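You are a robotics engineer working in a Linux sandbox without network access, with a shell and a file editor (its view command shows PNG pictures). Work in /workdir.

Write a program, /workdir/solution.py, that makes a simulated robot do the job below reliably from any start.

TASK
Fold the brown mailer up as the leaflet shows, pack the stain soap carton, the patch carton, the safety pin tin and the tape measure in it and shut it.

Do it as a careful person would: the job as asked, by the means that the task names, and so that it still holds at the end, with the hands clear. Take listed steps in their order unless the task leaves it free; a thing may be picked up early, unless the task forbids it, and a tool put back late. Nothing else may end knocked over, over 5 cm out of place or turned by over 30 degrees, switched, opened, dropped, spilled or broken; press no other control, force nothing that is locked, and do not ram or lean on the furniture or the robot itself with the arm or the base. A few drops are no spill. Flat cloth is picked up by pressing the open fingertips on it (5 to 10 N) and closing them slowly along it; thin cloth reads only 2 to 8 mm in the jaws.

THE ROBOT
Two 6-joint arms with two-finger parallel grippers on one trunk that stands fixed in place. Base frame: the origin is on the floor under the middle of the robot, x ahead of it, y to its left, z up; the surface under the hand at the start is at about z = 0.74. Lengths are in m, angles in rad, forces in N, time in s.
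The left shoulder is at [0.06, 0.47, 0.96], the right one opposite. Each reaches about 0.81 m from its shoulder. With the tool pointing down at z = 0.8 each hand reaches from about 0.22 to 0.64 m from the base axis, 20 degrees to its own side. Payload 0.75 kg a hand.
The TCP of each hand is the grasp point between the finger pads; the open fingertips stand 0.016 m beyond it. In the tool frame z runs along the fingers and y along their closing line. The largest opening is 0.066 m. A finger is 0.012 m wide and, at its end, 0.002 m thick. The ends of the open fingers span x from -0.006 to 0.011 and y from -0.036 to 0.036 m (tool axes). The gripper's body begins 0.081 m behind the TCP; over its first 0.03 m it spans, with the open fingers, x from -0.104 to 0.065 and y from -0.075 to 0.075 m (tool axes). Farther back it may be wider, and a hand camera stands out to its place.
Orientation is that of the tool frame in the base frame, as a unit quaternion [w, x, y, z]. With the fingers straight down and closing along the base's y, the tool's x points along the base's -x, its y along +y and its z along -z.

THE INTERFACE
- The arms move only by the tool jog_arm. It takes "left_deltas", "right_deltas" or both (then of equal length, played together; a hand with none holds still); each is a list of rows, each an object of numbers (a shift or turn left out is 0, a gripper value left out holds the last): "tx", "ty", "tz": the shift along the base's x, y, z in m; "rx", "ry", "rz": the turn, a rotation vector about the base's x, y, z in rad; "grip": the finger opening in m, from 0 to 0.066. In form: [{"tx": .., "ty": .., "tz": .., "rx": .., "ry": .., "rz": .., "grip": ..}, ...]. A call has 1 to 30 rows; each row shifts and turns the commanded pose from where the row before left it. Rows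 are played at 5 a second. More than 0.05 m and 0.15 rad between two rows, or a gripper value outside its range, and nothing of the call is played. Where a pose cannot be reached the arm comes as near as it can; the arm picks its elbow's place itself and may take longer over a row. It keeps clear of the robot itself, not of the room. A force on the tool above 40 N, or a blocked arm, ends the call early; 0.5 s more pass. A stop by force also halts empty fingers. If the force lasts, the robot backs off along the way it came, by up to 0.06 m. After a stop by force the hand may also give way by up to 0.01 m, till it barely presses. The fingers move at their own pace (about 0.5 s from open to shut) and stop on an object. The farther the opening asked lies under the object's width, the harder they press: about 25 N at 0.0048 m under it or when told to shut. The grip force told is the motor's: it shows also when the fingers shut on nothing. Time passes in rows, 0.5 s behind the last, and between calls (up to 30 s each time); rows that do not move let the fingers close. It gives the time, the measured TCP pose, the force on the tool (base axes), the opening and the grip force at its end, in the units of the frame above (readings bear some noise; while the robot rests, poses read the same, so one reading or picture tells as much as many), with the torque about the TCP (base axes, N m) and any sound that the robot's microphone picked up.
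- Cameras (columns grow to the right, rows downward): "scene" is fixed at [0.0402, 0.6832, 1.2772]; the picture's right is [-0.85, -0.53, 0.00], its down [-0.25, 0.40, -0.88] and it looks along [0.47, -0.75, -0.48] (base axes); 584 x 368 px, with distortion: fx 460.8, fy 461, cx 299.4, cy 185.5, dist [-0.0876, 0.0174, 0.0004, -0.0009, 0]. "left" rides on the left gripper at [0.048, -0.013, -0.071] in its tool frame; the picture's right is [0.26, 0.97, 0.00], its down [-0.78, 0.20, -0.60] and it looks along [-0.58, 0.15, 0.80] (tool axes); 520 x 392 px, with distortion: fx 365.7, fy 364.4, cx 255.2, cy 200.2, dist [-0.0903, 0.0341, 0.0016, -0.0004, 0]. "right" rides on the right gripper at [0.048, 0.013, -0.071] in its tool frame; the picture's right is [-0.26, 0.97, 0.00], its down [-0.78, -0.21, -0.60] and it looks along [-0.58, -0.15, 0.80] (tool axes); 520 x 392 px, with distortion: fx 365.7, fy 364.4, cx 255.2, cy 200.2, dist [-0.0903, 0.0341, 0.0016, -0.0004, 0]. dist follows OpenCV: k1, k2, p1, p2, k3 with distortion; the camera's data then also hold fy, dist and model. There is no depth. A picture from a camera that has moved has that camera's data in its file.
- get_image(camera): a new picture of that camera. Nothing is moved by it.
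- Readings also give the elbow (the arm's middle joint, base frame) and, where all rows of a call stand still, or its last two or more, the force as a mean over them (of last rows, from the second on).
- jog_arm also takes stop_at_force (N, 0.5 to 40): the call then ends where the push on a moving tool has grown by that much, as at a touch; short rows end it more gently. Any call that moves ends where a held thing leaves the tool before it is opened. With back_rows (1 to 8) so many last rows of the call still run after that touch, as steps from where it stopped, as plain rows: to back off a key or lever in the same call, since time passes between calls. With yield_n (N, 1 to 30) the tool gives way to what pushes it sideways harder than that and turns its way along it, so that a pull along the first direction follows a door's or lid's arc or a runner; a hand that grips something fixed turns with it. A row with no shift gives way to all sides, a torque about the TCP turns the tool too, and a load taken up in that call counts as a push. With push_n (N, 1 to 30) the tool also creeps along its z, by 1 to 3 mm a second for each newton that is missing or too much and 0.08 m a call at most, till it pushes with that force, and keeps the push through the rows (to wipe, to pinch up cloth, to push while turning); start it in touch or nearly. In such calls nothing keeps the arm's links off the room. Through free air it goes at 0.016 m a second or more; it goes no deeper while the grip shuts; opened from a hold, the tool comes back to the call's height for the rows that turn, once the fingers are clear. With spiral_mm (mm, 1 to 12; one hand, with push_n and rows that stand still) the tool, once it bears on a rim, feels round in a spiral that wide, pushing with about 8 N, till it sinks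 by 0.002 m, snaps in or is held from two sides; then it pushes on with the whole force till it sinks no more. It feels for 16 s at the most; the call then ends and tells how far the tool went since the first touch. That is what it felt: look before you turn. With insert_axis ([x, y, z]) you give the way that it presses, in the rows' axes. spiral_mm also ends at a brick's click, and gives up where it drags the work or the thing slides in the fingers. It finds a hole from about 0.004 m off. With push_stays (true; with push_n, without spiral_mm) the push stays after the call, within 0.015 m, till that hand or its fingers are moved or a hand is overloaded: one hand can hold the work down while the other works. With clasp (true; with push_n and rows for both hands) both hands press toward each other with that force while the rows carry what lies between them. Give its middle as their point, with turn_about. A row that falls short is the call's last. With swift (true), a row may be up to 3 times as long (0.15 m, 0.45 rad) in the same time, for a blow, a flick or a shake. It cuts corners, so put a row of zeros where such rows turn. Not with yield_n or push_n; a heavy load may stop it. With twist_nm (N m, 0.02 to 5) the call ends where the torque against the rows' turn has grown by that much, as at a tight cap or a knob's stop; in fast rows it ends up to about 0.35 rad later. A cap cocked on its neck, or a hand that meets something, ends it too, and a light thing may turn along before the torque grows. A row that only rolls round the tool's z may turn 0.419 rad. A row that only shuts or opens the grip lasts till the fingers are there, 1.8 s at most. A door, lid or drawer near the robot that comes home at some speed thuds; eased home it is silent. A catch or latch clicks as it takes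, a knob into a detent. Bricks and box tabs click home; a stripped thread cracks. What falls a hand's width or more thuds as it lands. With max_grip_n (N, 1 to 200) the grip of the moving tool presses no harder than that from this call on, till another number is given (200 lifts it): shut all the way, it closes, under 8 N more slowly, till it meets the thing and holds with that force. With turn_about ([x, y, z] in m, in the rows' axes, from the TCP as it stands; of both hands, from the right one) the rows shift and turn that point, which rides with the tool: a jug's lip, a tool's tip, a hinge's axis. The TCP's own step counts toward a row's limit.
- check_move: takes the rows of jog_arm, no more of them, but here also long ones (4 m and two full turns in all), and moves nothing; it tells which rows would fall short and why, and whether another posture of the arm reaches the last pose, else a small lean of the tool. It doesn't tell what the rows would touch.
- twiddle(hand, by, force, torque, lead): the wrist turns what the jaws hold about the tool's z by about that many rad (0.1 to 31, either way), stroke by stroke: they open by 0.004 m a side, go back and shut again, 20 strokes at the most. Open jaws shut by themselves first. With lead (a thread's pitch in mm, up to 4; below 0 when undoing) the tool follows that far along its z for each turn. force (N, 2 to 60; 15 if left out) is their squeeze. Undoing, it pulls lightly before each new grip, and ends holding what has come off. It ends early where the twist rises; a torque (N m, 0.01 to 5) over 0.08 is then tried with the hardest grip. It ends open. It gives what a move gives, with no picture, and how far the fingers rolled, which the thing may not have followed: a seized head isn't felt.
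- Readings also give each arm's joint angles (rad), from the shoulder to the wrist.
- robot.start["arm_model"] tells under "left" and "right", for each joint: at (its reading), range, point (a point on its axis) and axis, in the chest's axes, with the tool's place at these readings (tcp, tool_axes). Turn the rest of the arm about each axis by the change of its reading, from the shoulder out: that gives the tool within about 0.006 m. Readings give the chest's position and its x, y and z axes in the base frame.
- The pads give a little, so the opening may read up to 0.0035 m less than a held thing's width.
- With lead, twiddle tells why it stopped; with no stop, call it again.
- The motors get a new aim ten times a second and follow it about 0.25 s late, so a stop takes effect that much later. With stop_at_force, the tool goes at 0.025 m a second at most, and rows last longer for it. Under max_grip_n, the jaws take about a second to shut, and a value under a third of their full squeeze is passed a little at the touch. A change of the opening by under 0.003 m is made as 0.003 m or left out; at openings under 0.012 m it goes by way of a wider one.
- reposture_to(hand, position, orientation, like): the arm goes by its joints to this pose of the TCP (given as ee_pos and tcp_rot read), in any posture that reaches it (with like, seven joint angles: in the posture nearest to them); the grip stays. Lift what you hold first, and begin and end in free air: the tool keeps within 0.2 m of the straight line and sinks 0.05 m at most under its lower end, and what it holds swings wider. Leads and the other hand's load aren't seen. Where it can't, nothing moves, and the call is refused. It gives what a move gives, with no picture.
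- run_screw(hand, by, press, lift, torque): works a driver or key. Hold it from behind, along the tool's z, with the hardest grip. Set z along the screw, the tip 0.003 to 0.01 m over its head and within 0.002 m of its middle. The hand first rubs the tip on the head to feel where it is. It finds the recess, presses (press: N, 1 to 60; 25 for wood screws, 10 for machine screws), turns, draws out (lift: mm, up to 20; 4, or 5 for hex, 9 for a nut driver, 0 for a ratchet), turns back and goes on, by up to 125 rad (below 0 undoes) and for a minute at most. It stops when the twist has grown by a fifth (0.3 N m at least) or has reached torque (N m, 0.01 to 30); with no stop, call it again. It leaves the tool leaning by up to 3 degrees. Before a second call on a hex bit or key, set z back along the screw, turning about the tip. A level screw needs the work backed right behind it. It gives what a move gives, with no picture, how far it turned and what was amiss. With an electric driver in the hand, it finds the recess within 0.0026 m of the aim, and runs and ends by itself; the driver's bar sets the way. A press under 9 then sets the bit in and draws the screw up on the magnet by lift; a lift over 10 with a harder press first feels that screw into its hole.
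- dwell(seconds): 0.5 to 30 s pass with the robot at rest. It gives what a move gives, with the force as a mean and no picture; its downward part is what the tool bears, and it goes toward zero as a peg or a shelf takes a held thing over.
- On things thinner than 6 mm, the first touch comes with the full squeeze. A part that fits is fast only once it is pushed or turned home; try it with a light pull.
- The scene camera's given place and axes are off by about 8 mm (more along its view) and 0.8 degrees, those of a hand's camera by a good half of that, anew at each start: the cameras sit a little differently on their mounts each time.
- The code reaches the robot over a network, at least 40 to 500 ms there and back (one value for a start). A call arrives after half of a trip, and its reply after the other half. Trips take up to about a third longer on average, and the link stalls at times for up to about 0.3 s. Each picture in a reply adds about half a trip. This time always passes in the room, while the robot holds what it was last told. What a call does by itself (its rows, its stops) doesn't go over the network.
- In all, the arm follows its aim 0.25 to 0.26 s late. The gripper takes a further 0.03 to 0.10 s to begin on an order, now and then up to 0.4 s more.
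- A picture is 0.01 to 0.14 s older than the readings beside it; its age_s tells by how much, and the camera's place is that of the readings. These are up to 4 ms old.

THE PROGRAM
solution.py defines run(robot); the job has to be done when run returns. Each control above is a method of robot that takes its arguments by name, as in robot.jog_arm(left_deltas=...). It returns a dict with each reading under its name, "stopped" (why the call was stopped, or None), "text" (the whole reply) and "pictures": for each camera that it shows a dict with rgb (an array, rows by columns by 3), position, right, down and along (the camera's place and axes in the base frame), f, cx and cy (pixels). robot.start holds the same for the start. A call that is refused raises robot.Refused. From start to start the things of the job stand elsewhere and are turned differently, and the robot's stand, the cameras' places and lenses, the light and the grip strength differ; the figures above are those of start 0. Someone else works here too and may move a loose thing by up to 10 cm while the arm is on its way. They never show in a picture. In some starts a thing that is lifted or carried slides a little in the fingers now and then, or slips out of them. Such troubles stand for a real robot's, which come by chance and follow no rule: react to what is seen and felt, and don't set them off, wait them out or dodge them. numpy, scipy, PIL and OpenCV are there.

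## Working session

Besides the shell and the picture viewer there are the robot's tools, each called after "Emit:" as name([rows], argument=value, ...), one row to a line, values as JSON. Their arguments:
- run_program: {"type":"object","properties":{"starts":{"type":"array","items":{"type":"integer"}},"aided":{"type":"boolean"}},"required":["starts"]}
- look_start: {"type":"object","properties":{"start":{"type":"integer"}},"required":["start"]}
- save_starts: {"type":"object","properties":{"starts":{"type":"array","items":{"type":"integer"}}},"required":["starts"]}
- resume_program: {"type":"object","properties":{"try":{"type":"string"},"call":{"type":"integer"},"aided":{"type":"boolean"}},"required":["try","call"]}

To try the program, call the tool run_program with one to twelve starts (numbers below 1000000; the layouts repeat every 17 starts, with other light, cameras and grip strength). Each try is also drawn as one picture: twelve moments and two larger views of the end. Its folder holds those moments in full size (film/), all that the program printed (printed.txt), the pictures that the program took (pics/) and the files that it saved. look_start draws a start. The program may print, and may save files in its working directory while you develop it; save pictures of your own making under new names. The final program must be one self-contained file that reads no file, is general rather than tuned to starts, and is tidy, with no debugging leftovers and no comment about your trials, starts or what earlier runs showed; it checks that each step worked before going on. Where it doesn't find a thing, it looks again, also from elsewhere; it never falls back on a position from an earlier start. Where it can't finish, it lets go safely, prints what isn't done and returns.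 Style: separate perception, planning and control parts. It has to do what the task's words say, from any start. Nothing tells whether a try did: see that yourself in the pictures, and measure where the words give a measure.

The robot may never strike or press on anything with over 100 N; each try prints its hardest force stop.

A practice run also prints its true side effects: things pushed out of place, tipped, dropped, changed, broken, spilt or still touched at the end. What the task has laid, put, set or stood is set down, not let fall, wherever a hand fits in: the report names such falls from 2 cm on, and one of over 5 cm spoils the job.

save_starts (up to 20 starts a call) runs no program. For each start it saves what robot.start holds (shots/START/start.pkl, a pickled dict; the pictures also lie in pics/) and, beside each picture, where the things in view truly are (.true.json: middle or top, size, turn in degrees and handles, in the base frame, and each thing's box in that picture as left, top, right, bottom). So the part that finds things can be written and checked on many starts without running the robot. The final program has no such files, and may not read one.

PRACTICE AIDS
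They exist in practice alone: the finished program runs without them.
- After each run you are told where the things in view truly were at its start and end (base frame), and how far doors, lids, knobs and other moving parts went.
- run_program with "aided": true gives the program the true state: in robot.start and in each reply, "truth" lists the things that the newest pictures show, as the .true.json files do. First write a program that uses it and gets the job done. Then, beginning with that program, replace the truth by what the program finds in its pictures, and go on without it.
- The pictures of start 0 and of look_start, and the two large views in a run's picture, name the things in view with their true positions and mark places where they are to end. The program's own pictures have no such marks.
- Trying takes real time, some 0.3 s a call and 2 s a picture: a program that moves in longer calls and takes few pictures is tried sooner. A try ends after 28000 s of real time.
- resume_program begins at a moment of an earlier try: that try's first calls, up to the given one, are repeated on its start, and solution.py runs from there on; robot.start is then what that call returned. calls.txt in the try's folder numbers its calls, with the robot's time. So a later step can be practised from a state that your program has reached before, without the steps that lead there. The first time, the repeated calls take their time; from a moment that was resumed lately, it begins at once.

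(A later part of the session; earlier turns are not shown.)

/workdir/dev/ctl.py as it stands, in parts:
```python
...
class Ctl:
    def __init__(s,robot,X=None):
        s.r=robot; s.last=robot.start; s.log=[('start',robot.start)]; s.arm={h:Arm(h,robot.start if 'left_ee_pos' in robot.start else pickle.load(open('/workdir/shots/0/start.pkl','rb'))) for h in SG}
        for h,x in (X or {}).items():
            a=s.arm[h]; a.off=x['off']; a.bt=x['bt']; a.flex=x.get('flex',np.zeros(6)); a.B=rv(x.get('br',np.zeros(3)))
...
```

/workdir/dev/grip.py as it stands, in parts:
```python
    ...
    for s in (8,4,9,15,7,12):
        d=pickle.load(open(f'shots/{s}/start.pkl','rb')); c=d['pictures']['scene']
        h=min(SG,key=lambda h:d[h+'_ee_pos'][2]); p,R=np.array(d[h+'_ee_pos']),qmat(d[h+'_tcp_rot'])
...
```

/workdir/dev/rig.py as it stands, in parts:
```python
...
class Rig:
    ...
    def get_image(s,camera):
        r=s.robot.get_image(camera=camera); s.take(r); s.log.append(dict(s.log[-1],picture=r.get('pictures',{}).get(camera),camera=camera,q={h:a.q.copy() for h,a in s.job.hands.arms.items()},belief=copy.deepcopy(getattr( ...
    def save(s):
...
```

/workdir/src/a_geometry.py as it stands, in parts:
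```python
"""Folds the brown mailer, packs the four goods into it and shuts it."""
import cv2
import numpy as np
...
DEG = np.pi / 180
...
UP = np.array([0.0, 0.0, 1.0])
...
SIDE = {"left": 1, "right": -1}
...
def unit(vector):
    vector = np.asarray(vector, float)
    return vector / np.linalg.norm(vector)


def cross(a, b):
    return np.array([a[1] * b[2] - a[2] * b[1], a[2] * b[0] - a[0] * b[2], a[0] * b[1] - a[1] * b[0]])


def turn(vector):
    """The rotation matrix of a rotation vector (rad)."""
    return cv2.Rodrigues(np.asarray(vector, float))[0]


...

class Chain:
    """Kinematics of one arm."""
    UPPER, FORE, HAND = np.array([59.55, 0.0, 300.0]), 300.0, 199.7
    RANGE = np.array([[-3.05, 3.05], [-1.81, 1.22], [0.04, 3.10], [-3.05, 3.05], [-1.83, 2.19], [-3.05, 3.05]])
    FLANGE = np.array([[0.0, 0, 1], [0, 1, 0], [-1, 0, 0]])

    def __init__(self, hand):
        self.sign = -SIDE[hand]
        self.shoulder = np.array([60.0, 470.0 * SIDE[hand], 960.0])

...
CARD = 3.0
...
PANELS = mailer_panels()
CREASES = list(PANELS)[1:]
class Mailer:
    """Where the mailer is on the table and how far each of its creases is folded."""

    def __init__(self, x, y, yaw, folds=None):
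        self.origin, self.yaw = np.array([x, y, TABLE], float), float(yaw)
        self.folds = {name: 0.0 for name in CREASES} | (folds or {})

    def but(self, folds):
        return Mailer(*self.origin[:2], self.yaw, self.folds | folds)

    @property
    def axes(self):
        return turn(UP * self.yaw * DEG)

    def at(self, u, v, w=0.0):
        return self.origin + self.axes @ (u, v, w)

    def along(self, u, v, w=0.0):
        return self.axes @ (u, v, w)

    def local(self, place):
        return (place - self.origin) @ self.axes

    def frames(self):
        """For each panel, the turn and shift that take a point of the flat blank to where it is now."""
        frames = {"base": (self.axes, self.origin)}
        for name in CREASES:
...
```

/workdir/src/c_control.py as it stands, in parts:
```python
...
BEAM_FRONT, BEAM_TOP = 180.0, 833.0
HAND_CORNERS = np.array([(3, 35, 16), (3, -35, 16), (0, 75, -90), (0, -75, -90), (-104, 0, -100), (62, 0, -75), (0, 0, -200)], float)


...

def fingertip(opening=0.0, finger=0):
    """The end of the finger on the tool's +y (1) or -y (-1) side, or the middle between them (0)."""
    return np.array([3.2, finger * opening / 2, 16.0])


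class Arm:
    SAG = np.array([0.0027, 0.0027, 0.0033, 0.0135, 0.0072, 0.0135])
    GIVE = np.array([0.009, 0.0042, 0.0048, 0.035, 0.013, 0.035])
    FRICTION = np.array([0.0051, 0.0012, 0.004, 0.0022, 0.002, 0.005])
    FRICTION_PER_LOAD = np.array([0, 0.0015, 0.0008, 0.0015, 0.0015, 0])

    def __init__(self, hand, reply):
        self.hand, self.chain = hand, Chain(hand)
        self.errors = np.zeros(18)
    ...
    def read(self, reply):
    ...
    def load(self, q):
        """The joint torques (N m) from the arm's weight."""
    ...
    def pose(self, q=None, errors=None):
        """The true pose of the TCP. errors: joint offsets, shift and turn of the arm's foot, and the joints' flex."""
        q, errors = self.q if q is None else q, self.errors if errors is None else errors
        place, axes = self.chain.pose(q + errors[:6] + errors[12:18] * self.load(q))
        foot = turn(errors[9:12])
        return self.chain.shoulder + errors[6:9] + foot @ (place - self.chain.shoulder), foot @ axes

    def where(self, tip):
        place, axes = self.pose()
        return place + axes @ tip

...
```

```bash
cd /workdir && python3 - <<'E'
import pickle,cv2,numpy as np
T=[]
for s in range(17):
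    d=pickle.load(open(f'shots/{s}/start.pkl','rb')); P=d['pictures']
    im=np.hstack([cv2.resize(P['scene']['rgb'],(254,160),interpolation=cv2.INTER_AREA),cv2.resize(P['right']['rgb'],(212,160),interpolation=cv2.INTER_AREA)]).copy()
    cv2.putText(im,str(s),(3,14),0,0.5,(255,255,0),2); T.append(im)
    if s<3: print({k:(v if k!='rgb' else v.shape) for k,v in P['right'].items()})
    print(s,np.round(d['left_ee_pos'],2),np.round(d['right_ee_pos'],2),np.round(d['left_tcp_rot'],2),np.round(d['right_tcp_rot'],2),P['scene']['rgb'].shape,round(P['scene']['f']),round(P['left']['f']))
T+=[T[0]*0]
cv2.imwrite('/tmp/a.png',np.vstack([np.hstack(T[i:i+3]) for i in range(0,18,3)])[...,::-1])
E
```

```text
{'position': array([ 0.2892, -0.0886,  1.0587]), 'right': array([ 0.2488,  0.9683, -0.0212]), 'down': array([ 0.786 , -0.1891,  0.5885]), 'along': array([ 0.5659, -0.1631, -0.8081]), 'f': 365.7, 'cx': 255.2, 'cy': 200.2, 'fy': 364.4, 'dist': array([-0.0903,  0.0341,  0.0016, -0.0004,  0.    ]), 'model': 'radial', 'age_s': 0.036, 'rgb': (392, 520, 3)}
0 [0.31 0.18 1.1 ] [ 0.34 -0.1   0.99] [-0.01  0.    1.    0.01] [-0.01 -0.    1.   -0.01] (368, 584, 3) 461 366
{'position': array([ 0.3478, -0.4578,  1.1053]), 'right': array([ 0.2506,  0.9681, -0.0045]), 'down': array([ 0.7878, -0.2012,  0.5822]), 'along': array([ 0.5628, -0.1494, -0.813 ]), 'f': 365.7, 'cx': 255.2, 'cy': 200.2, 'fy': 364.4, 'dist': array([-0.0903,  0.0341,  0.0016, -0.0004,  0.    ]), 'model': 'radial', 'age_s': 0.113, 'rgb': (392, 520, 3)}
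1 [0.41 0.4  1.05] [ 0.39 -0.47  1.03] [-0.01  0.    1.    0.  ] [-0.01 -0.    1.    0.  ] (368, 584, 3) 444 366
{'position': array([ 0.2324, -0.0585,  1.1273]), 'right': array([ 0.25  ,  0.968 , -0.0217]), 'down': array([ 0.783 , -0.1888,  0.5927]), 'along': array([ 0.5697, -0.1652, -0.8052]), 'f': 365.7, 'cx': 255.2, 'cy': 200.2, 'fy': 364.4, 'dist': array([-0.0903,  0.0341,  0.0016, -0.0004,  0.    ]), 'model': 'radial', 'age_s': 0.023, 'rgb': (392, 520, 3)}
2 [0.36 0.3  1.07] [ 0.28 -0.07  1.06] [-0.01  0.    1.    0.  ] [-0.   -0.    1.   -0.01] (368, 584, 3) 470 366
3 [0.3  0.19 1.11] [ 0.27 -0.1   1.07] [-0.01  0.    1.    0.01] [-0.   -0.    1.   -0.01] (368, 584, 3) 433 366
4 [0.34 0.1  1.03] [ 0.36 -0.22  1.04] [-0.01  0.    1.    0.01] [-0.01 -0.    1.   -0.01] (368, 584, 3) 454 366
5 [0.32 0.14 1.05] [ 0.31 -0.17  1.08] [-0.01  0.    1.    0.01] [-0.01 -0.    1.   -0.01] (368, 584, 3) 470 366
6 [0.28 0.09 1.05] [ 0.38 -0.17  0.99] [-0.01  0.    1.    0.01] [-0.01 -0.    1.   -0.01] (368, 584, 3) 470 366
7 [0.34 0.1  0.99] [ 0.37 -0.2   1.04] [-0.01  0.    1.    0.01] [-0.01 -0.    1.   -0.01] (368, 584, 3) 463 366
8 [0.32 0.15 1.04] [ 0.33 -0.13  0.99] [-0.    0.    1.    0.01] [-0.01 -0.    1.   -0.01] (368, 584, 3) 455 366
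9 [0.29 0.2  1.1 ] [ 0.34 -0.08  0.99] [-0.01  0.    1.    0.01] [-0.01 -0.    1.   -0.01] (368, 584, 3) 470 366
10 [0.33 0.11 0.99] [ 0.3  -0.19  1.12] [-0.01  0.    1.    0.01] [-0.01 -0.    1.   -0.01] (368, 584, 3) 470 366
11 [0.32 0.16 1.09] [ 0.32 -0.15  1.05] [-0.01  0.    1.    0.01] [-0.01 -0.    1.   -0.01] (368, 584, 3) 457 366
12 [0.36 0.21 1.04] [ 0.28 -0.07  1.05] [-0.01  0.    1.    0.01] [-0.   -0.    1.   -0.01] (368, 584, 3) 440 366
13 [0.3  0.39 1.1 ] [ 0.35 -0.02  1.  ] [-0.01  0.    1.    0.  ] [-0.01 -0.    1.   -0.01] (368, 584, 3) 445 366
14 [0.32 0.15 1.03] [ 0.33 -0.12  1.01] [-0.01  0.    1.    0.01] [-0.01 -0.    1.   -0.01] (368, 584, 3) 470 366
15 [0.3  0.18 1.12] [ 0.34 -0.08  1.03] [-0.01  0.    1.    0.01] [-0.01 -0.    1.   -0.01] (368, 584, 3) 363 366
16 [0.33 0.12 1.03] [ 0.38 -0.18  0.99] [-0.01  0.    1.    0.01] [-0.01 -0.    1.   -0.01] (368, 584, 3) 470 366
```

View /tmp/a.png

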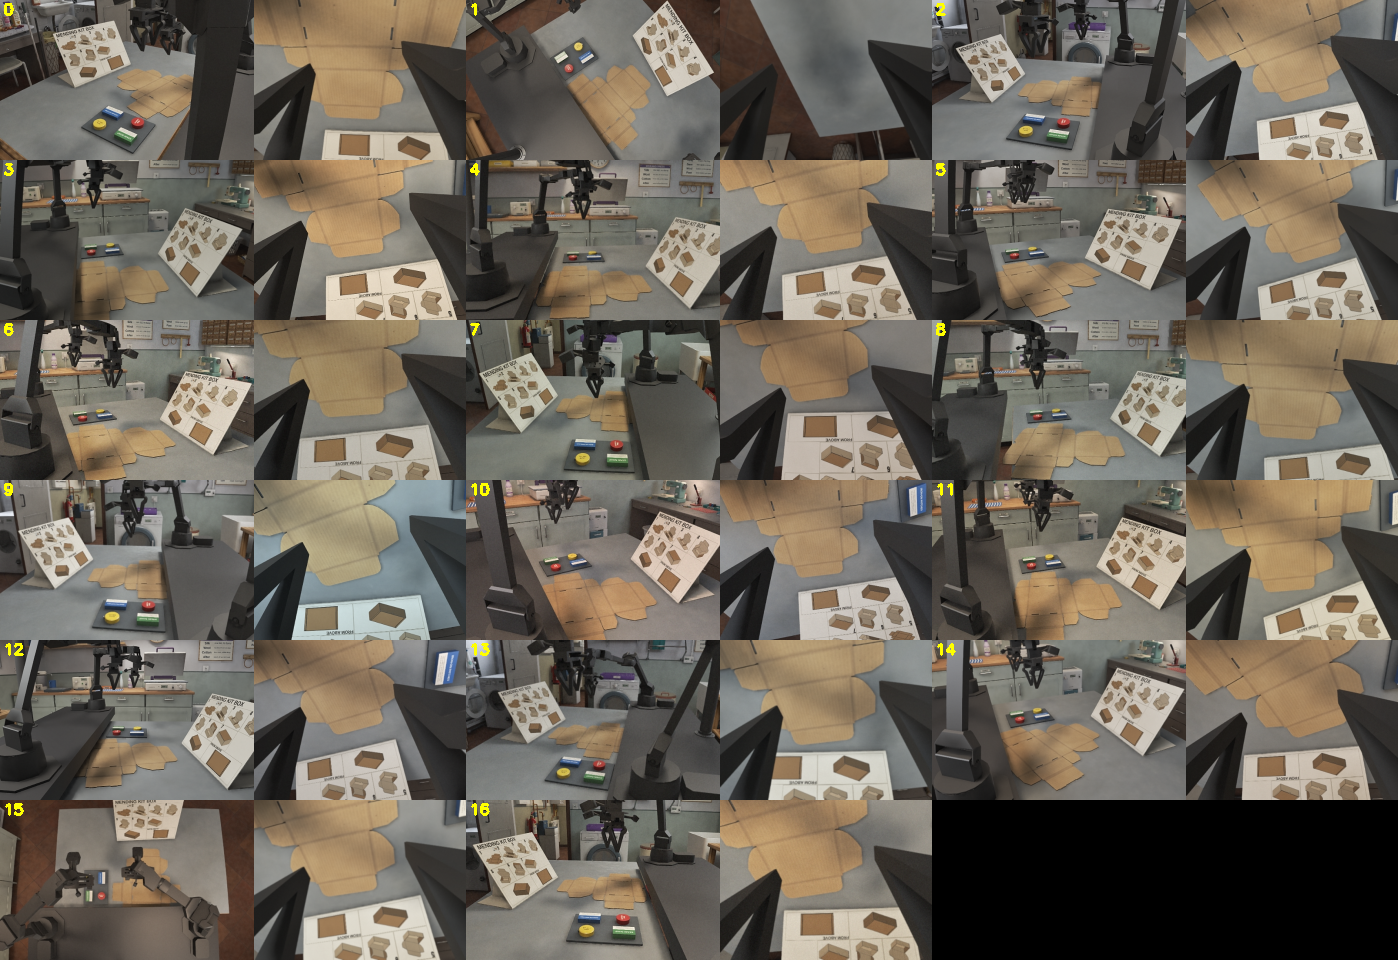

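```bash
cd /workdir && python3 - <<'E'
import pickle,cv2,numpy as np,glob
log=pickle.load(open('runs/004_start0/log.pkl','rb'))
C=[r['pictures'] for t,r in log if t=='cal']
for P in C[::6]:
    h=list(P)[0]; f=cv2.GaussianBlur(P[h]['rgb'],(0,0),2).astype('f4')+2; rb=np.log(f[...,0]/f[...,2]); rg=np.log(f[...,0]/f[...,1]); br=f.mean(2)
    card=(rb>0.35)&(br>90); tab=(abs(rb)<0.2)&(br>80)&(br<170); 
    print(h,'card',np.percentile(rb[card],[5,50,95]).round(2),np.percentile(rg[card],[5,50,95]).round(2),np.median(br[card]).round(),'table',np.percentile(rb[tab],[5,50,95]).round(2),np.percentile(rg[tab],[5,50,95]).round(2),np.median(br[tab]).round(), 'dark',np.median(br[br<60]).round(),np.median(rb[br<60]).round(2))
for s in range(17):
  o=[]
  for h in('scene','right'):
    P=pickle.load(open(f'shots/{s}/start.pkl','rb'))['pictures']; f=cv2.GaussianBlur(P[h]['rgb'],(0,0),2).astype('f4')+2; rb=np.log(f[...,0]/f[...,2]); rg=np.log(f[...,0]/f[...,1]); br=f.mean(2)
    card=(rb>0.25)&(br>100); tab=(rb<0.2)&(br>80)&(br<170)
    if card.sum(): o.append('%s card %.2f %.2f tab %.2f %.2f'%(h,np.median(rb[card]),np.median(rg[card]),np.median(rb[tab]),np.median(rg[tab])))
  print(s,*o)
a=C[3]; a=a[list(a)[0]]['rgb'][...,::-1]
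print(glob.glob('runs/0[45]*/pics/*left.png')[-3:],glob.glob('runs/0[45]*/pics/*right.png')[-3:], cv2.imread('runs/060_start0/film/04_345s.png').shape)
b=cv2.imread('runs/060_start0/film.png')[600:1000,640:1280]
cv2.imwrite('/tmp/a.png',np.hstack([cv2.resize(a,(530,400)),b]))
E
```

```text
right card [0.47 0.52 0.58] [0.16 0.2  0.23] 150.0 table [0.03 0.07 0.09] [-0.01  0.01  0.03] 145.0 dark 46.0 0.17
right card [0.48 0.52 0.56] [0.17 0.2  0.22] 126.0 table [0.04 0.07 0.17] [0.   0.02 0.06] 121.0 dark 37.0 0.22
right card [0.48 0.52 0.58] [0.17 0.2  0.22] 162.0 table [0.03 0.08 0.12] [-0.01  0.01  0.04] 149.0 dark 48.0 0.17
right card [0.49 0.52 0.55] [0.17 0.19 0.22] 143.0 table [0.04 0.07 0.13] [0.   0.01 0.04] 121.0 dark 37.0 0.22
right card [0.48 0.53 0.59] [0.17 0.2  0.23] 129.0 table [0.02 0.08 0.17] [-0.01  0.02  0.06] 103.0 dark 36.0 0.23
left card [0.42 0.45 0.51] [0.14 0.16 0.19] 125.0 table [-0.02  0.02  0.14] [-0.02 -0.01  0.05] 112.0 dark 31.0 0.14
left card [0.41 0.44 0.51] [0.13 0.15 0.19] 128.0 table [-0.05 -0.02  0.08] [-0.05 -0.03  0.02] 116.0 dark 39.0 0.11
left card [0.41 0.44 0.51] [0.13 0.15 0.19] 133.0 table [-0.07  0.01  0.08] [-0.06 -0.02  0.02] 121.0 dark 36.0 0.17
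left card [0.41 0.45 0.52] [0.12 0.16 0.2 ] 126.0 table [-0.03 -0.02  0.11] [-0.04 -0.03  0.03] 129.0 dark 41.0 0.15
0 scene card 0.47 0.18 tab 0.03 0.00 right card 0.53 0.20 tab 0.07 0.01
1 scene card 0.50 0.19 tab 0.04 0.00
2 scene card 0.45 0.18 tab 0.00 -0.01 right card 0.46 0.17 tab -0.01 -0.02
3 scene card 0.49 0.17 tab 0.05 -0.02 right card 0.56 0.22 tab 0.10 0.02
4 scene card 0.53 0.20 tab 0.09 0.02 right card 0.52 0.20 tab 0.07 0.02
5 scene card 0.48 0.19 tab 0.06 0.00 right card 0.47 0.18 tab -0.01 -0.02
6 scene card 0.52 0.19 tab 0.10 0.02 right card 0.48 0.16 tab 0.05 0.00
7 scene card 0.50 0.16 tab 0.06 -0.02 right card 0.52 0.22 tab 0.07 0.03
8 scene card 0.44 0.15 tab 0.04 -0.02 right card 0.44 0.15 tab -0.04 -0.04
9 scene card 0.44 0.17 tab 0.01 0.00 right card 0.30 0.07 tab -0.16 -0.12
10 scene card 0.58 0.25 tab 0.10 0.05 right card 0.47 0.19 tab -0.01 -0.01
11 scene card 0.57 0.22 tab 0.13 0.04 right card 0.56 0.20 tab 0.10 0.01
12 scene card 0.45 0.18 tab 0.04 -0.01 right card 0.45 0.19 tab -0.02 -0.01
13 scene card 0.46 0.17 tab 0.00 -0.01 right card 0.43 0.16 tab -0.04 -0.04
14 scene card 0.50 0.20 tab 0.04 0.01 right card 0.53 0.22 tab 0.07 0.03
15 scene card 0.55 0.22 tab 0.13 0.05 right card 0.48 0.18 tab 0.03 -0.01
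16 scene card 0.49 0.18 tab 0.08 0.02 right card 0.55 0.22 tab 0.10 0.03
['runs/049_start0/pics/141_left.png', 'runs/049_start0/pics/137_left.png', 'runs/042_start0/pics/000_left.png'] ['runs/040_start0/pics/141_right.png', 'runs/042_start0/pics/000_right.png'] (400, 640, 3)
```

View /tmp/a.png

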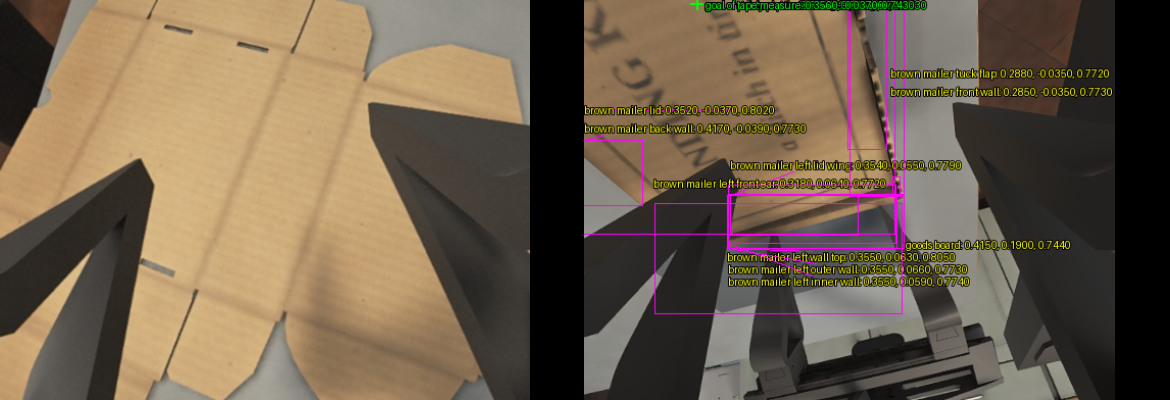

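```bash
cd /workdir && python3 dev/fing.py 2>&1 | tail -2; python3 - <<'E'
import pickle,numpy as np
from scipy.spatial.transform import Rotation as R
d=pickle.load(open('shots/0/start.pkl','rb'))
for h,s in(('left',-1),('right',1)):
    w,x,y,z=d[h+'_tcp_rot']; T=R.from_quat([x,y,z,w]).as_matrix(); c=d['pictures'][h]
    print(T.T@(c['position']-d[h+'_ee_pos']), T.T@np.c_[c['right'],c['down'],c['along']])
    print(R.from_euler('ZYZ',[-165.1*s,36.63,-90],degrees=True).as_matrix())
print(list(d.keys()))
E
grep -n "^SG" dev/lib.py; cat shots/0/*scene.true.json shots/0/pics/*scene.true.json 2>/dev/null | python3 -c "
import json,sys
d=json.load(sys.stdin); print(type(d)); 
for t in (d if isinstance(d,list) else d['things'])[:6]: print(t)"
```

```text
 [ 0.3486 -0.102  -0.0875]] [[-4.4969 -0.0076 -3.0589]
 [ 3.3679  2.5824 -8.2035]]
[ 0.04835453 -0.01350305 -0.07102089] [[ 2.56010380e-01 -7.76387924e-01 -5.75864630e-01]
 [ 9.66628776e-01  2.05097422e-01  1.53224598e-01]
 [-8.96636286e-04 -5.95946046e-01  8.03071684e-01]]
[[ 2.57132793e-01 -7.75521812e-01 -5.76583598e-01]
 [ 9.66376079e-01  2.06350399e-01  1.53417033e-01]
 [-1.11022302e-16 -5.96645147e-01  8.02505183e-01]]
[ 0.04918972  0.01201788 -0.07044183] [[-2.56689225e-01 -7.76128916e-01 -5.75912305e-01]
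 [ 9.66471081e-01 -2.06007926e-01 -1.53167766e-01]
 [ 2.48635699e-04 -5.95878931e-01  8.02953724e-01]]
[[-2.57132793e-01 -7.75521812e-01 -5.76583598e-01]
 [ 9.66376079e-01 -2.06350399e-01 -1.53417033e-01]
 [-1.11022302e-16 -5.96645147e-01  8.02505183e-01]]
['stopped', 'text', 'time', 'left_ee_pos', 'left_tcp_rot', 'left_wrist_force', 'left_moment', 'left_opening', 'left_grasp_force', 'left_joint angles', 'left_elbow', 'right_ee_pos', 'right_tcp_rot', 'right_wrist_force', 'right_moment', 'right_opening', 'right_grasp_force', 'right_joint angles', 'right_elbow', 'chest position', 'chest axes', 'pictures', 'arm_model']
14:SG={'left':-1,'right':1}
<class 'dict'>
{'name': 'brown mailer', 'centre': [0.346, -0.151, 0.741], 'size': [0.206, 0.133, 0.003], 'yaw': -104.0, 'tilt': 0, 'foot_top_z': [0.74, 0.743], 'box': [335, 186, 441, 246]}
{'name': 'stain soap carton', 'centre': [0.353, 0.232, 0.757], 'size': [0.072, 0.044, 0.019], 'yaw': 0.0, 'tilt': 0, 'foot_top_z': [0.748, 0.767], 'box': [262, 293, 316, 336]}
{'name': 'brown mailer inside', 'top': [0.35, -0.152, 0.743], 'size': [0.162, 0.106], 'yaw': -104.0}
{'name': 'patch carton', 'centre': [0.475, 0.148, 0.756], 'size': [0.08, 0.046, 0.017], 'yaw': 0.0, 'tilt': 0, 'foot_top_z': [0.748, 0.765], 'box': [233, 244, 284, 278]}
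{'name': 'safety pin tin', 'centre': [0.353, 0.148, 0.757], 'size': [0.05, 0.05, 0.018], 'yaw': -90.0, 'tilt': 0, 'foot_top_z': [0.748, 0.766], 'box': [302, 271, 331, 297]}
{'name': 'tape measure', 'centre': [0.477, 0.232, 0.756], 'size': [0.054, 0.05, 0.017], 'yaw': 0.0, 'tilt': 0, 'foot_top_z': [0.748, 0.765], 'box': [214, 273, 244, 299]}
```

```bash
cd /workdir && python3 - <<'E'
import pickle,numpy as np,sys
sys.path[:0]=['src','dev']
from scipy.spatial.transform import Rotation as R
np.set_printoptions(precision=2,suppress=True,linewidth=150)
def rel(d,c,h):
    w,x,y,z=d[h+'_tcp_rot']; T=R.from_quat([x,y,z,w]).as_matrix()
    return np.r_[T.T@(c['position']-d[h+'_ee_pos'])*1e3,R.from_matrix(T.T@np.c_[c['right'],c['down'],c['along']]).as_euler('ZYZ',degrees=True)]
log=pickle.load(open('runs/004_start0/log.pkl','rb'))
for h in('left','right'):
    A=np.array([rel(d,d['pictures'][h],h) for d in (pickle.load(open(f'shots/{s}/start.pkl','rb')) for s in range(17))]); print(h,A.mean(0),A.std(0))
    A=np.array([rel(log[i-1][1],r['pictures'][h],h) for i,(t,r) in enumerate(log) if t=='cal' and h in r['pictures']]); print(h,A.mean(0),A.std(0))
print(log[5][1].keys() if log[5][0]=='cal' else log[6][1].keys())
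E
sed -n 1,200p dev/fing.py | grep -n "^FG"; python3 dev/fing.py 2>&1 | tail -3 | head -1
```

```text
left [ 48.   -12.5  -71.01 165.23  36.65 -90.09] [0.38 0.54 0.12 0.07 0.05 0.09]
left [ 48.45 -12.84 -70.56 165.09  36.63 -89.99] [0.35 0.37 0.21 0.09 0.05 0.08]
right [  47.89   12.82  -70.43 -165.13   36.64  -90.01] [0.64 0.73 0.18 0.07 0.07 0.07]
right [  47.69   12.21  -70.46 -165.14   36.62  -90.07] [0.73 0.85 0.47 0.11 0.1  0.13]
dict_keys(['stopped', 'text', 'taken', 'truth', 'pictures'])
5:FG=np.array([0.00809,0.00247,0.20917,0.40389,0.00809,-0.00166,-0.35082,0.09423,0.0])
[0.00811, 0.00235, 0.20772, 0.40859, 0.00811, -0.00169, -0.35012, 0.09381, 0.00011] 0.075623126776731 std [0.4355 0.2467 0.2742] [3.5464 2.1601 4.1381] start0 [[ 0.0982  0.2237  0.0692]
```

```bash
cd /workdir && python3 - <<'E'
p='src/a_geometry.py'; s=open(p).read()
s=s.replace('''class Chain:
    """Kinematics of one arm."""''','''def block(xs, ys, zs):
    return np.array([(x, y, z) for x in xs for y in ys for z in zs], float)


def fingertip(opening=0.0, finger=0):
    """The end of the finger on the tool's +y (1) or -y (-1) side, or the middle between them (0)."""
    return np.array([3.2, finger * opening / 2, 16.0])


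def hand_parts(opening):
    """The corners of a hand's convex parts in its tool frame: two fingers, rail, body and two cameras."""
    finger = np.vstack([block((-1.7, 8), (0, 2), (16,)), block((-26, 23), (5, 29), (-50,)), block((-17, 17), (4, 31), (-75,))])
    return [(finger + (0, opening / 2, 0)) * (1, side, 1) for side in (-1, 1)] + [
        block((-17, 17), (-75, 75), (-78, -100)), block((-35, 25), (-37, 37), (-81, -230)),
        block((-104, -35), (-22, 22), (-85, -135)), block((17, 62), (-22, 22), (-66, -86))]


class Chain:
    """Kinematics of one arm."""''')
s=s.replace('''    def but(self, folds):''','''    @property
    def state(self):
        return np.r_[self.origin[:2], self.yaw, [self.folds[name] for name in CREASES]]

    @staticmethod
    def of(state):
        return Mailer(*state[:3], dict(zip(CREASES, state[3:])))

    def but(self, folds):''')
open(p,'w').write(s)
p='src/c_control.py'; s=open(p).read()
a=s.index("def fingertip("); b=s.index("class Arm:")
s=s[:a]+s[b:]
s=s.replace("""HAND_CORNERS = np.array([(3, 35, 16), (3, -35, 16), (0, 75, -90), (0, -75, -90), (-104, 0, -100), (62, 0, -75), (0, 0, -200)], float)
""","""HAND_CORNERS = np.vstack(hand_parts(66))
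""")
open(p,'w').write(s)
E
cat > src/b_perception.py <<'E'
from a_geometry import *


# =====================================================================================================
# Perception: models of the mailer, the fingers and the goods are laid over the pictures' edges.
# =====================================================================================================

CARD_WARMTH, CARD_REDNESS = 0.45, 0.185
COARSE = 4


def blurred(image, width):
    return cv2.GaussianBlur(image, (0, 0), width)


def sample(image, pixels):
    pixels = np.atleast_2d(pixels.astype("f4").T).T.reshape(len(pixels), -1, 2)
    return cv2.remap(image, pixels, None, cv2.INTER_LINEAR, borderValue=np.nan).squeeze()


def tints(rgb):
    """log(red / blue) and log(red / green), which hardly change with the light's strength."""
    logs = np.log(rgb + 2)
    return logs[..., 0] - logs[..., 2], logs[..., 0] - logs[..., 1]


def white_balance(picture):
    """The gains that make the table grey, from a picture that shows mostly table and card."""
    rgb = blurred(picture["rgb"].astype("f4"), 2)[::4, ::4]
    warmth, redness = tints(rgb[rgb.mean(2) > 80])
    casts = np.arange(-0.25, 0.21, 0.01)
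    cast = max(casts, key=lambda cast: sum(np.exp(-((warmth - cast - step) / 0.04) ** 2).sum() for step in (0, CARD_WARMTH)))
    card = warmth - cast > CARD_WARMTH / 2
    near = np.abs(warmth - cast - CARD_WARMTH * card) < 0.06
    return np.exp([0, np.median((redness - CARD_REDNESS * card)[near]), cast]).astype("f4")


class View:
    """A picture without its lens's distortion, with the camera's place and axes (right, down, along)."""

    def __init__(self, picture, gains, place, axes, doubt):
        self.focal, self.centre = np.array([picture["f"], picture.get("fy", picture["f"])]), np.array([picture["cx"], picture["cy"]])
        lens = np.vstack([np.c_[np.diag(self.focal), self.centre], UP])
        self.rgb = blurred(cv2.undistort(picture["rgb"], lens, np.array(picture.get("dist", np.zeros(5)))).astype("f4") * gains, 0.8)
        self.place, self.axes, self.doubt = place, axes, np.repeat([doubt[0], doubt[1] * DEG], 3)
        self.shape = self.rgb.shape[:2]
        warmth, redness = tints(blurred(self.rgb, 0.8))
        off = np.hypot((warmth - np.clip(warmth, CARD_WARMTH, 0.62)) / 0.2, (redness - 0.42 * warmth) / 0.075)
        self.card = np.clip(3 - 3 * off, -1, 1)
        self.card[(self.rgb.max(2) < 62) & (self.card < 0.5)] = 0
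        self.hidden = np.zeros(self.shape, "f4")
        self.hide([])

    def hide(self, parts):
        """Leaves out what may be covered by these convex parts of the robot."""
        for corners in parts:
            if ((corners - self.place) @ self.axes[:, 2]).min() > 0:
                cv2.fillConvexPoly(self.hidden, cv2.convexHull(self.pixels(corners).astype("i4")), 1)
        self.hidden = cv2.dilate(self.hidden, np.ones((5, 5), "u1"))
        self.evidence = cv2.resize(self.card * (1 - self.hidden), None, fx=1 / COARSE, fy=1 / COARSE, interpolation=cv2.INTER_AREA)

    def nudged(self, nudge):
        view = copy.copy(self)
        view.place, view.axes = self.place + nudge[:3], turn(nudge[3:]) @ self.axes
        return view

    def pixels(self, points):
        seen = (points - self.place) @ self.axes
        return self.centre + self.focal * seen[..., :2] / np.maximum(seen[..., 2:], 12)

    def silhouette(self, polygons, shrink=1):
        mask = np.zeros((self.shape[0] // shrink, self.shape[1] // shrink), "u1")
        corners = np.round(16 * ((self.pixels(np.vstack(polygons)) + 0.5) / shrink - 0.5)).astype("i4")
        for polygon in np.split(corners, np.cumsum([len(polygon) for polygon in polygons[:-1]])):
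            cv2.fillPoly(mask, [polygon], 1, shift=4)
        return mask

    def across(self, points, tangents, outward):
        """For points on edges: their pixels, the edges' outward normals there, and how many pixels they
        move along those for each mm in space."""
        pixels = self.pixels(points)
        slopes = np.stack([self.pixels(points + step) - pixels for step in np.eye(3) / 10], 1) * 10
        along = np.einsum("ni,nij->nj", tangents, slopes)
        normals = along[:, ::-1] * (1, -1) / (np.linalg.norm(along, axis=1, keepdims=True) + 1e-9)
        slopes = np.einsum("nij,nj->ni", slopes, normals)
        sign = np.sign((slopes * outward).sum(1, keepdims=True))
        return pixels, sign * normals, sign * slopes

    def edge_offsets(self, signal, pixels, normals, reach, inside=None):
        """How far along each normal the signal falls most steeply; NaN where it doesn't fall."""
        steps = np.arange(-reach - 3, reach + 3.1, 0.5)
        lines = pixels[:, None] + steps[:, None] * normals[:, None]
        values = sample(signal, lines).reshape(len(pixels), -1)
        falls = (values[:, 4:-8] - values[:, 8:-4]) / (values[:, 2:-10] + 25)
        merit = falls * (1 - 0.4 * np.abs(steps[6:-6]) / reach)
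        if inside is not None:
            within = sample(inside, lines).reshape(len(pixels), -1)
            merit *= (within[:, :-12] > 0.2) & (within[:, 12:] < 0.1) & (sample(self.hidden, lines[:, 6:-6]).reshape(len(pixels), -1) < 0.5)
        best = np.clip(np.nan_to_num(merit).argmax(1), 1, merit.shape[1] - 2)
        before, peak, after = np.take_along_axis(values[:, 4:-8] - values[:, 8:-4], best[:, None] + (-1, 0, 1), 1).T
        offsets = steps[6:-6][best] + np.clip(0.25 * (before - after) / np.minimum(before - 2 * peak + after, -1e-6), -0.5, 0.5)
        return np.where(merit[np.arange(len(best)), best] > 0.08, offsets, np.nan)


def climb(score, start, steps, rounds=3):
    """Pattern search for the best score, with steps that are halved from round to round."""
    best, top = np.array(start, float), score(start)
    for moves in np.diag(steps)[np.nonzero(steps)] / 2.0 ** np.arange(rounds)[:, None, None]:
        for _ in range(12):
            before = top
            for move in np.r_[moves, -moves]:
                value = score(best + move)
                if value > top:
                    best, top = best + move, value
            if top == before:
                break
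    return best


def refine(views, measure, reaches, start=(), prior=(), doubts=()):
    """Robust Gauss-Newton for a model's state and a nudge of each camera. measure(view, state, reach) gives
    edge points, their offsets and slopes, and the offsets' columns for the state."""
    size, state = len(start), np.r_[start, np.zeros(6 * len(views))]
    prior, weights = np.r_[prior, state[size:]], np.concatenate([doubts] + [view.doubt for view in views]) ** -2.0
    for reach in reaches:
        matrix, vector = np.diag(weights), weights * (prior - state)
        for first, view in zip(range(size, len(state), 6), views):
            view = view.nudged(state[first:first + 6])
            points, offsets, slopes, columns = measure(view, state[:size], reach)
            rows = np.zeros((len(points), len(state)))
            rows[:, :size], rows[:, first:first + 6] = columns, -np.c_[slopes, np.cross(points - view.place, slopes)]
            rows, offsets = rows[np.isfinite(offsets)], offsets[np.isfinite(offsets)]
            trust = 0.4 / (1 + (offsets / (0.3 * reach)) ** 2)
            matrix, vector = matrix + rows.T @ (trust[:, None] * rows), vector + rows.T @ (trust * offsets)
        state = state + np.linalg.solve(matrix, vector)
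    return state[:size], state[size:].reshape(-1, 6), np.linalg.inv(matrix)


# ----- the mailer

def rim_samples():
    """Points along both edges of each panel's rim, with the edge's direction and its two faces' normals."""
    rows, panels = [], []
    for index, (_, _, _, outline) in enumerate(PANELS.values()):
        sense = np.sign(cv2.contourArea(outline.astype("f4"), True))
        for a, b in zip(outline, np.roll(outline, -1, 0)):
            count, along = int(np.linalg.norm(b - a) / 5), unit(np.r_[b - a, 0])
            for share in (np.arange(count) + 0.5) / max(count, 1):
                rows += [((*(a + share * (b - a)), w), along, sense * cross(along, UP), face * UP) for w, face in ((0, -1), (CARD, 1))]
                panels += [index, index]
    return np.array(rows), np.array(panels)


def swung_by(panel):
    return [] if panel == "base" else [panel] + swung_by(PANELS[panel][0])


RIM, RIM_PANEL = rim_samples()
SWUNG = np.array([[crease in swung_by(panel) for crease in CREASES] for panel in PANELS])


def faces(frames, levels=(CARD / 2,)):
    return [PANELS[name][3] @ axes[:, :2].T + origin + w * axes[:, 2] for name, (axes, origin) in frames.items() for w in levels]


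def overlap(views, polygons):
    """How much more card than other things the views show where the polygons would be."""
    return sum(view.evidence[view.silhouette(polygons, COARSE) > 0].sum() for view in views)


def mailer_edges(view, state, reach):
    """The measure for the mailer: its outline against whatever is not card."""
    mailer = Mailer.of(state)
    frames = mailer.frames()
    axes, origins = (np.array(some) for some in zip(*frames.values()))
    points, tangents, rim, face = np.einsum("nij,nkj->kni", axes[RIM_PANEL], RIM)
    points = points + origins[RIM_PANEL]
    sight = view.place - points
    pixels, normals, slopes = view.across(points, tangents, rim + face)
    covered = view.silhouette(faces(frames, (0, CARD))) + view.hidden
    clear = (sample(covered, pixels + 2.2 * normals) < 0.3) & (sample(covered, pixels + 4 * normals) < 0.3)
    clear &= ((sight * rim).sum(1) * (sight * face).sum(1) < 0) & (sight @ view.axes[:, 2] < -40)
    clear &= np.linalg.norm(np.cross(sight, tangents), axis=1) > 0.25 * np.linalg.norm(sight, axis=1)
    clear &= sample(np.abs(view.card), pixels - 3 * normals) > 0.1
    if not clear.any():
        return np.zeros((0, 3)), np.zeros(0), np.zeros((0, 3)), np.zeros((0, len(state)))
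    points, slopes = points[clear], slopes[clear]
    offsets = view.edge_offsets(view.rgb[..., 0] - view.rgb[..., 2], pixels[clear], normals[clear], reach, view.card)
    hinges = np.array([(frames[name][0] @ PANELS[name][2], frames[name][0] @ PANELS[name][1] + frames[name][1]) for name in CREASES])
    moments = np.cross(points, slopes)
    swings = moments @ hinges[:, 0].T + slopes @ np.cross(hinges[:, 1], hinges[:, 0]).T
    yaw = moments[:, 2] + slopes @ cross(mailer.origin, UP)
    return points, offsets, slopes, np.c_[slopes[:, :2], DEG * yaw, DEG * swings * SWUNG[RIM_PANEL[clear]]]


def agreement(views, nudges, state):
    """How many points of the mailer's outline should show in the views, and the share of them that does."""
    offsets = np.concatenate([mailer_edges(view.nudged(nudge), state, 3)[1] for view, nudge in zip(views, nudges)])
    return len(offsets), np.sum(np.abs(offsets) < 1.5) / max(len(offsets), 1)


def search_table(views, mailer, reach, swing):
    """The best place and turn for the mailer, as it is folded, within a reach and a swing of where it was."""
    polygons = faces(Mailer(0, 0, 0, mailer.folds).frames())
    corners, cuts = np.vstack(polygons), np.cumsum([len(polygon) for polygon in polygons[:-1]])

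    def score(pose):
        return overlap(views, np.split(corners @ turn(UP * pose[2] * DEG).T + (*pose[:2], 0), cuts))
    shifts = np.linspace(-reach, reach, 2 * round(reach / 35) + 1)
    poses = sorted(mailer.state[:3] + block(shifts, shifts, np.linspace(-swing, swing, 2 * round(swing / 15) + 1)), key=score)
    return Mailer(*max((climb(score, pose, (16, 16, 8), 4) for pose in poses[-4:]), key=score), mailer.folds)


def fit_mailer(views, mailer, doubts, start=None):
    """The mailer's state that suits both the views and what was expected, its doubts, and the agreement."""
    def score(state):
        return overlap(views, faces(Mailer.of(state).frames())) - 4 * (((state - mailer.state) / doubts) ** 2).sum()
    state = (start or mailer).state
    for index in 3 + np.nonzero(doubts[3:] > 4)[0]:
        state = max(state + np.outer(np.linspace(-3, 3, 13), np.eye(len(state))[index] * doubts[index]), key=score)
    state = climb(score, state, doubts * (doubts > 2.5), 2)
    state, nudges, spread = refine(views, mailer_edges, (12, 12, 8, 8, 5, 5, 3, 3, 2.5), state, mailer.state, doubts)
    return Mailer.of(state), np.sqrt(np.diag(spread)[:len(state)]), agreement(views, nudges, state)


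# ----- calibration

def camera_mount(hand, errors=np.zeros(6)):
    s = SIDE[hand]
    axes = Rotation.from_euler("ZYZ", (165.12 * s, 36.63, -90), degrees=True).as_matrix()
    return np.array([48.0, -12.7 * s, -70.7]) + errors[:3], turn(errors[3:]) @ axes


def stated_pose(picture):
    return 1000 * np.array(picture["position"]), Rotation.from_matrix(np.c_[picture["right"], picture["down"], picture["along"]]).as_matrix()


def locate_camera(view, mailer):
    """Where a camera really is, going by the flat blank: the view from there, the pose's spread, and the agreement."""
    polygons = faces(mailer.frames())
    swing = climb(lambda swing: overlap([view.nudged(np.r_[0, 0, 0, swing])], polygons), np.zeros(3), np.full(3, 2 * DEG))
    view = view.nudged(np.r_[0, 0, 0, swing])

    def measure(view, _, reach):
        *found, columns = mailer_edges(view, mailer.state, reach)
        return *found, columns[:, :0]
    _, nudges, spread = refine([view], measure, (14, 14, 14, 8, 8, 5, 5, 3, 3, 2, 2))
    return view.nudged(nudges[0]), spread, agreement([view], nudges, mailer.state)


def locate_fingers(hand, pictures, gains):
    """The errors of a hand camera's mount and their spread, from the outline of the wide open fingers."""
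    typical = np.percentile([picture["rgb"] for picture in pictures], 70, axis=0).astype("u1")
    view = View(pictures[0] | {"rgb": typical}, gains, *camera_mount(hand), (4, 0.4))
    edges = [((8.1, 35.4, 16), (0.208, 0.408, -1), (1, 0, 0), np.linspace(3, 30, 8)),
             ((8.1, 33, 16), (-1, 0, 0), (0, -1, 0.5), np.linspace(2, 8, 6)),
             ((-1.7, 33, 16), (-0.35, 0.094, -1), (-1, -1, 0), np.linspace(3, 45, 10))]
    points, tangents, outward = np.array([np.array([np.add(corner, step * np.array(along)), along, out]) * (1, side, 1)
                                          for side in (-1, 1) for corner, along, out, steps in edges for step in steps]).transpose(1, 0, 2)
    grey = view.rgb.mean(2)
    darkness, logs = grey.max() - grey, np.log(grey + 5)

    def contrast(shift):
        pixels, normals, _ = view.nudged(np.r_[shift, 0, 0, 0]).across(points, tangents, outward)
        return np.nansum(np.minimum(sample(logs, pixels + 5 * normals) - sample(logs, pixels - 5 * normals), 0.6))

    def measure(view, _, reach):
        pixels, normals, slopes = view.across(points, tangents, outward)
        return points, view.edge_offsets(darkness, pixels, normals, reach), slopes, np.zeros((len(points), 0))
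    shift = np.r_[max(block(*[np.arange(-12, 13, 2)] * 3), key=contrast), 0, 0, 0]
    _, nudges, spread = refine([view.nudged(shift)], measure, (9, 9, 5, 5, 3, 3))
    return shift + nudges[0], spread
E
sed -i 's/^import cv2$/import copy\n\nimport cv2/' src/a_geometry.py
cat > dev/t_cal.py <<'E'
import sys; sys.path[:0]=['/workdir/src','/workdir/dev']
from b_perception import *
import pickle,time
np.set_printoptions(precision=2,suppress=True,linewidth=160)
TP=np.load('dev/true_poses.npy')
for s in range(17):
    P=pickle.load(open(f'shots/{s}/start.pkl','rb'))['pictures']; t=time.time()
    G={c:white_balance(P[c]) for c in P}
    V=[View(P[c],G[c],*stated_pose(P[c]),(8,0.8) if c=='scene' else (10,3)) for c in P]
    m=search_table(V,Mailer(310,-170,0),175,45); t1=time.time()-t
    a=locate_fingers('right',[P['right']],G['right'])
    print(s,m.state[:3]-TP[s]*[1e3,1e3,1/DEG],'%.1f'%t1,[ '%d %.2f'%locate_camera(v,m)[2] for v in V],a[0]*[1,1,1,57,57,57],'%.1f'%(time.time()-t))
E
python3 dev/t_cal.py
```

```text
0 [-5.2  14.86 -1.12] 0.4 ['259 0.98', '150 0.97', '33 0.94'] [ 3.34  2.43 -8.23  0.22 -0.05 -0.12] 0.8
1 [ 9.63  2.16 -0.42] 0.4 ['325 0.79', '0 0.00', '0 0.00'] [ 0.79  2.43 -3.55 -0.14 -0.04  0.06] 0.8
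2 [-18.08  -7.87   1.58] 0.4 ['325 0.84', '179 0.98', '0 0.00'] [-1.83  3.56 -5.33 -0.31 -0.07  0.08] 0.7
3 [ 1.92 15.45  0.72] 0.3 ['246 0.85', '185 0.97', '14 1.00'] [-6.38 -0.17  5.26 -0.09 -0.09  0.07] 0.7
4 [-11.65  -8.44   1.23] 0.4 ['309 1.00', '158 0.99', '23 0.74'] [ 1.49  3.58 -2.26 -0.03  0.02  0.  ] 0.8
5 [14.88  3.21  2.01] 0.4 ['303 0.91', '193 0.99', '30 1.00'] [ 4.7   0.18 -6.05  0.08  0.11  0.08] 0.8
6 [-6.81  2.59  0.97] 0.4 ['297 0.80', '140 0.94', '34 0.97'] [-3.6   2.32 -3.44 -0.1  -0.04  0.07] 0.8
7 [ 4.08 17.32 -2.91] 0.4 ['313 0.64', '148 0.97', '0 0.00'] [ 6.47  0.14 -7.62  0.02  0.12  0.21] 0.7
8 [ 2.89 15.39  0.13] 0.4 ['305 0.95', '141 0.99', '34 1.00'] [ 0.73 -2.43 -1.39 -0.03 -0.15  0.15] 0.8
9 [  6.06 -10.07   1.2 ] 0.4 ['323 0.78', '126 0.94', '22 1.00'] [-4.89 -0.46  4.87 -0.07 -0.04 -0.2 ] 0.8
10 [ 18.71 -24.31   6.16] 0.4 ['263 0.65', '203 0.98', '16 1.00'] [-2.27  1.59  5.44 -0.01 -0.13  0.34] 0.8
11 [ 22.25 -14.15   4.92] 0.4 ['293 0.70', '181 0.97', '39 1.00'] [ 5.23 -1.31 -2.12  0.1  -0.03 -0.13] 0.8
12 [-18.61  -4.89  -4.94] 0.4 ['257 0.63', '157 0.92', '12 0.75'] [ 1.88  7.75 -4.37 -0.23  0.07 -0.03] 0.8
13 [ 0.98  5.05 -4.  ] 0.4 ['318 0.64', '150 0.95', '0 0.00'] [ 0.02 -2.66  2.06  0.22  0.07 -0.11] 0.8
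14 [-21.99  27.23  -2.96] 0.4 ['320 0.71', '157 0.92', '23 1.00'] [ 6.02  1.85 -0.14  0.07 -0.02 -0.01] 0.8
15 [-2.9  -1.05  0.41] 0.4 ['293 0.63', '148 0.96', '39 1.00'] [-0.28  2.15  1.87 -0.03 -0.01  0.01] 0.8
16 [-20.35  -4.67  -1.59] 0.4 ['324 1.00', '135 0.95', '0 0.00'] [ 3.6  -0.38  0.08 -0.06  0.02 -0.21] 0.8
```

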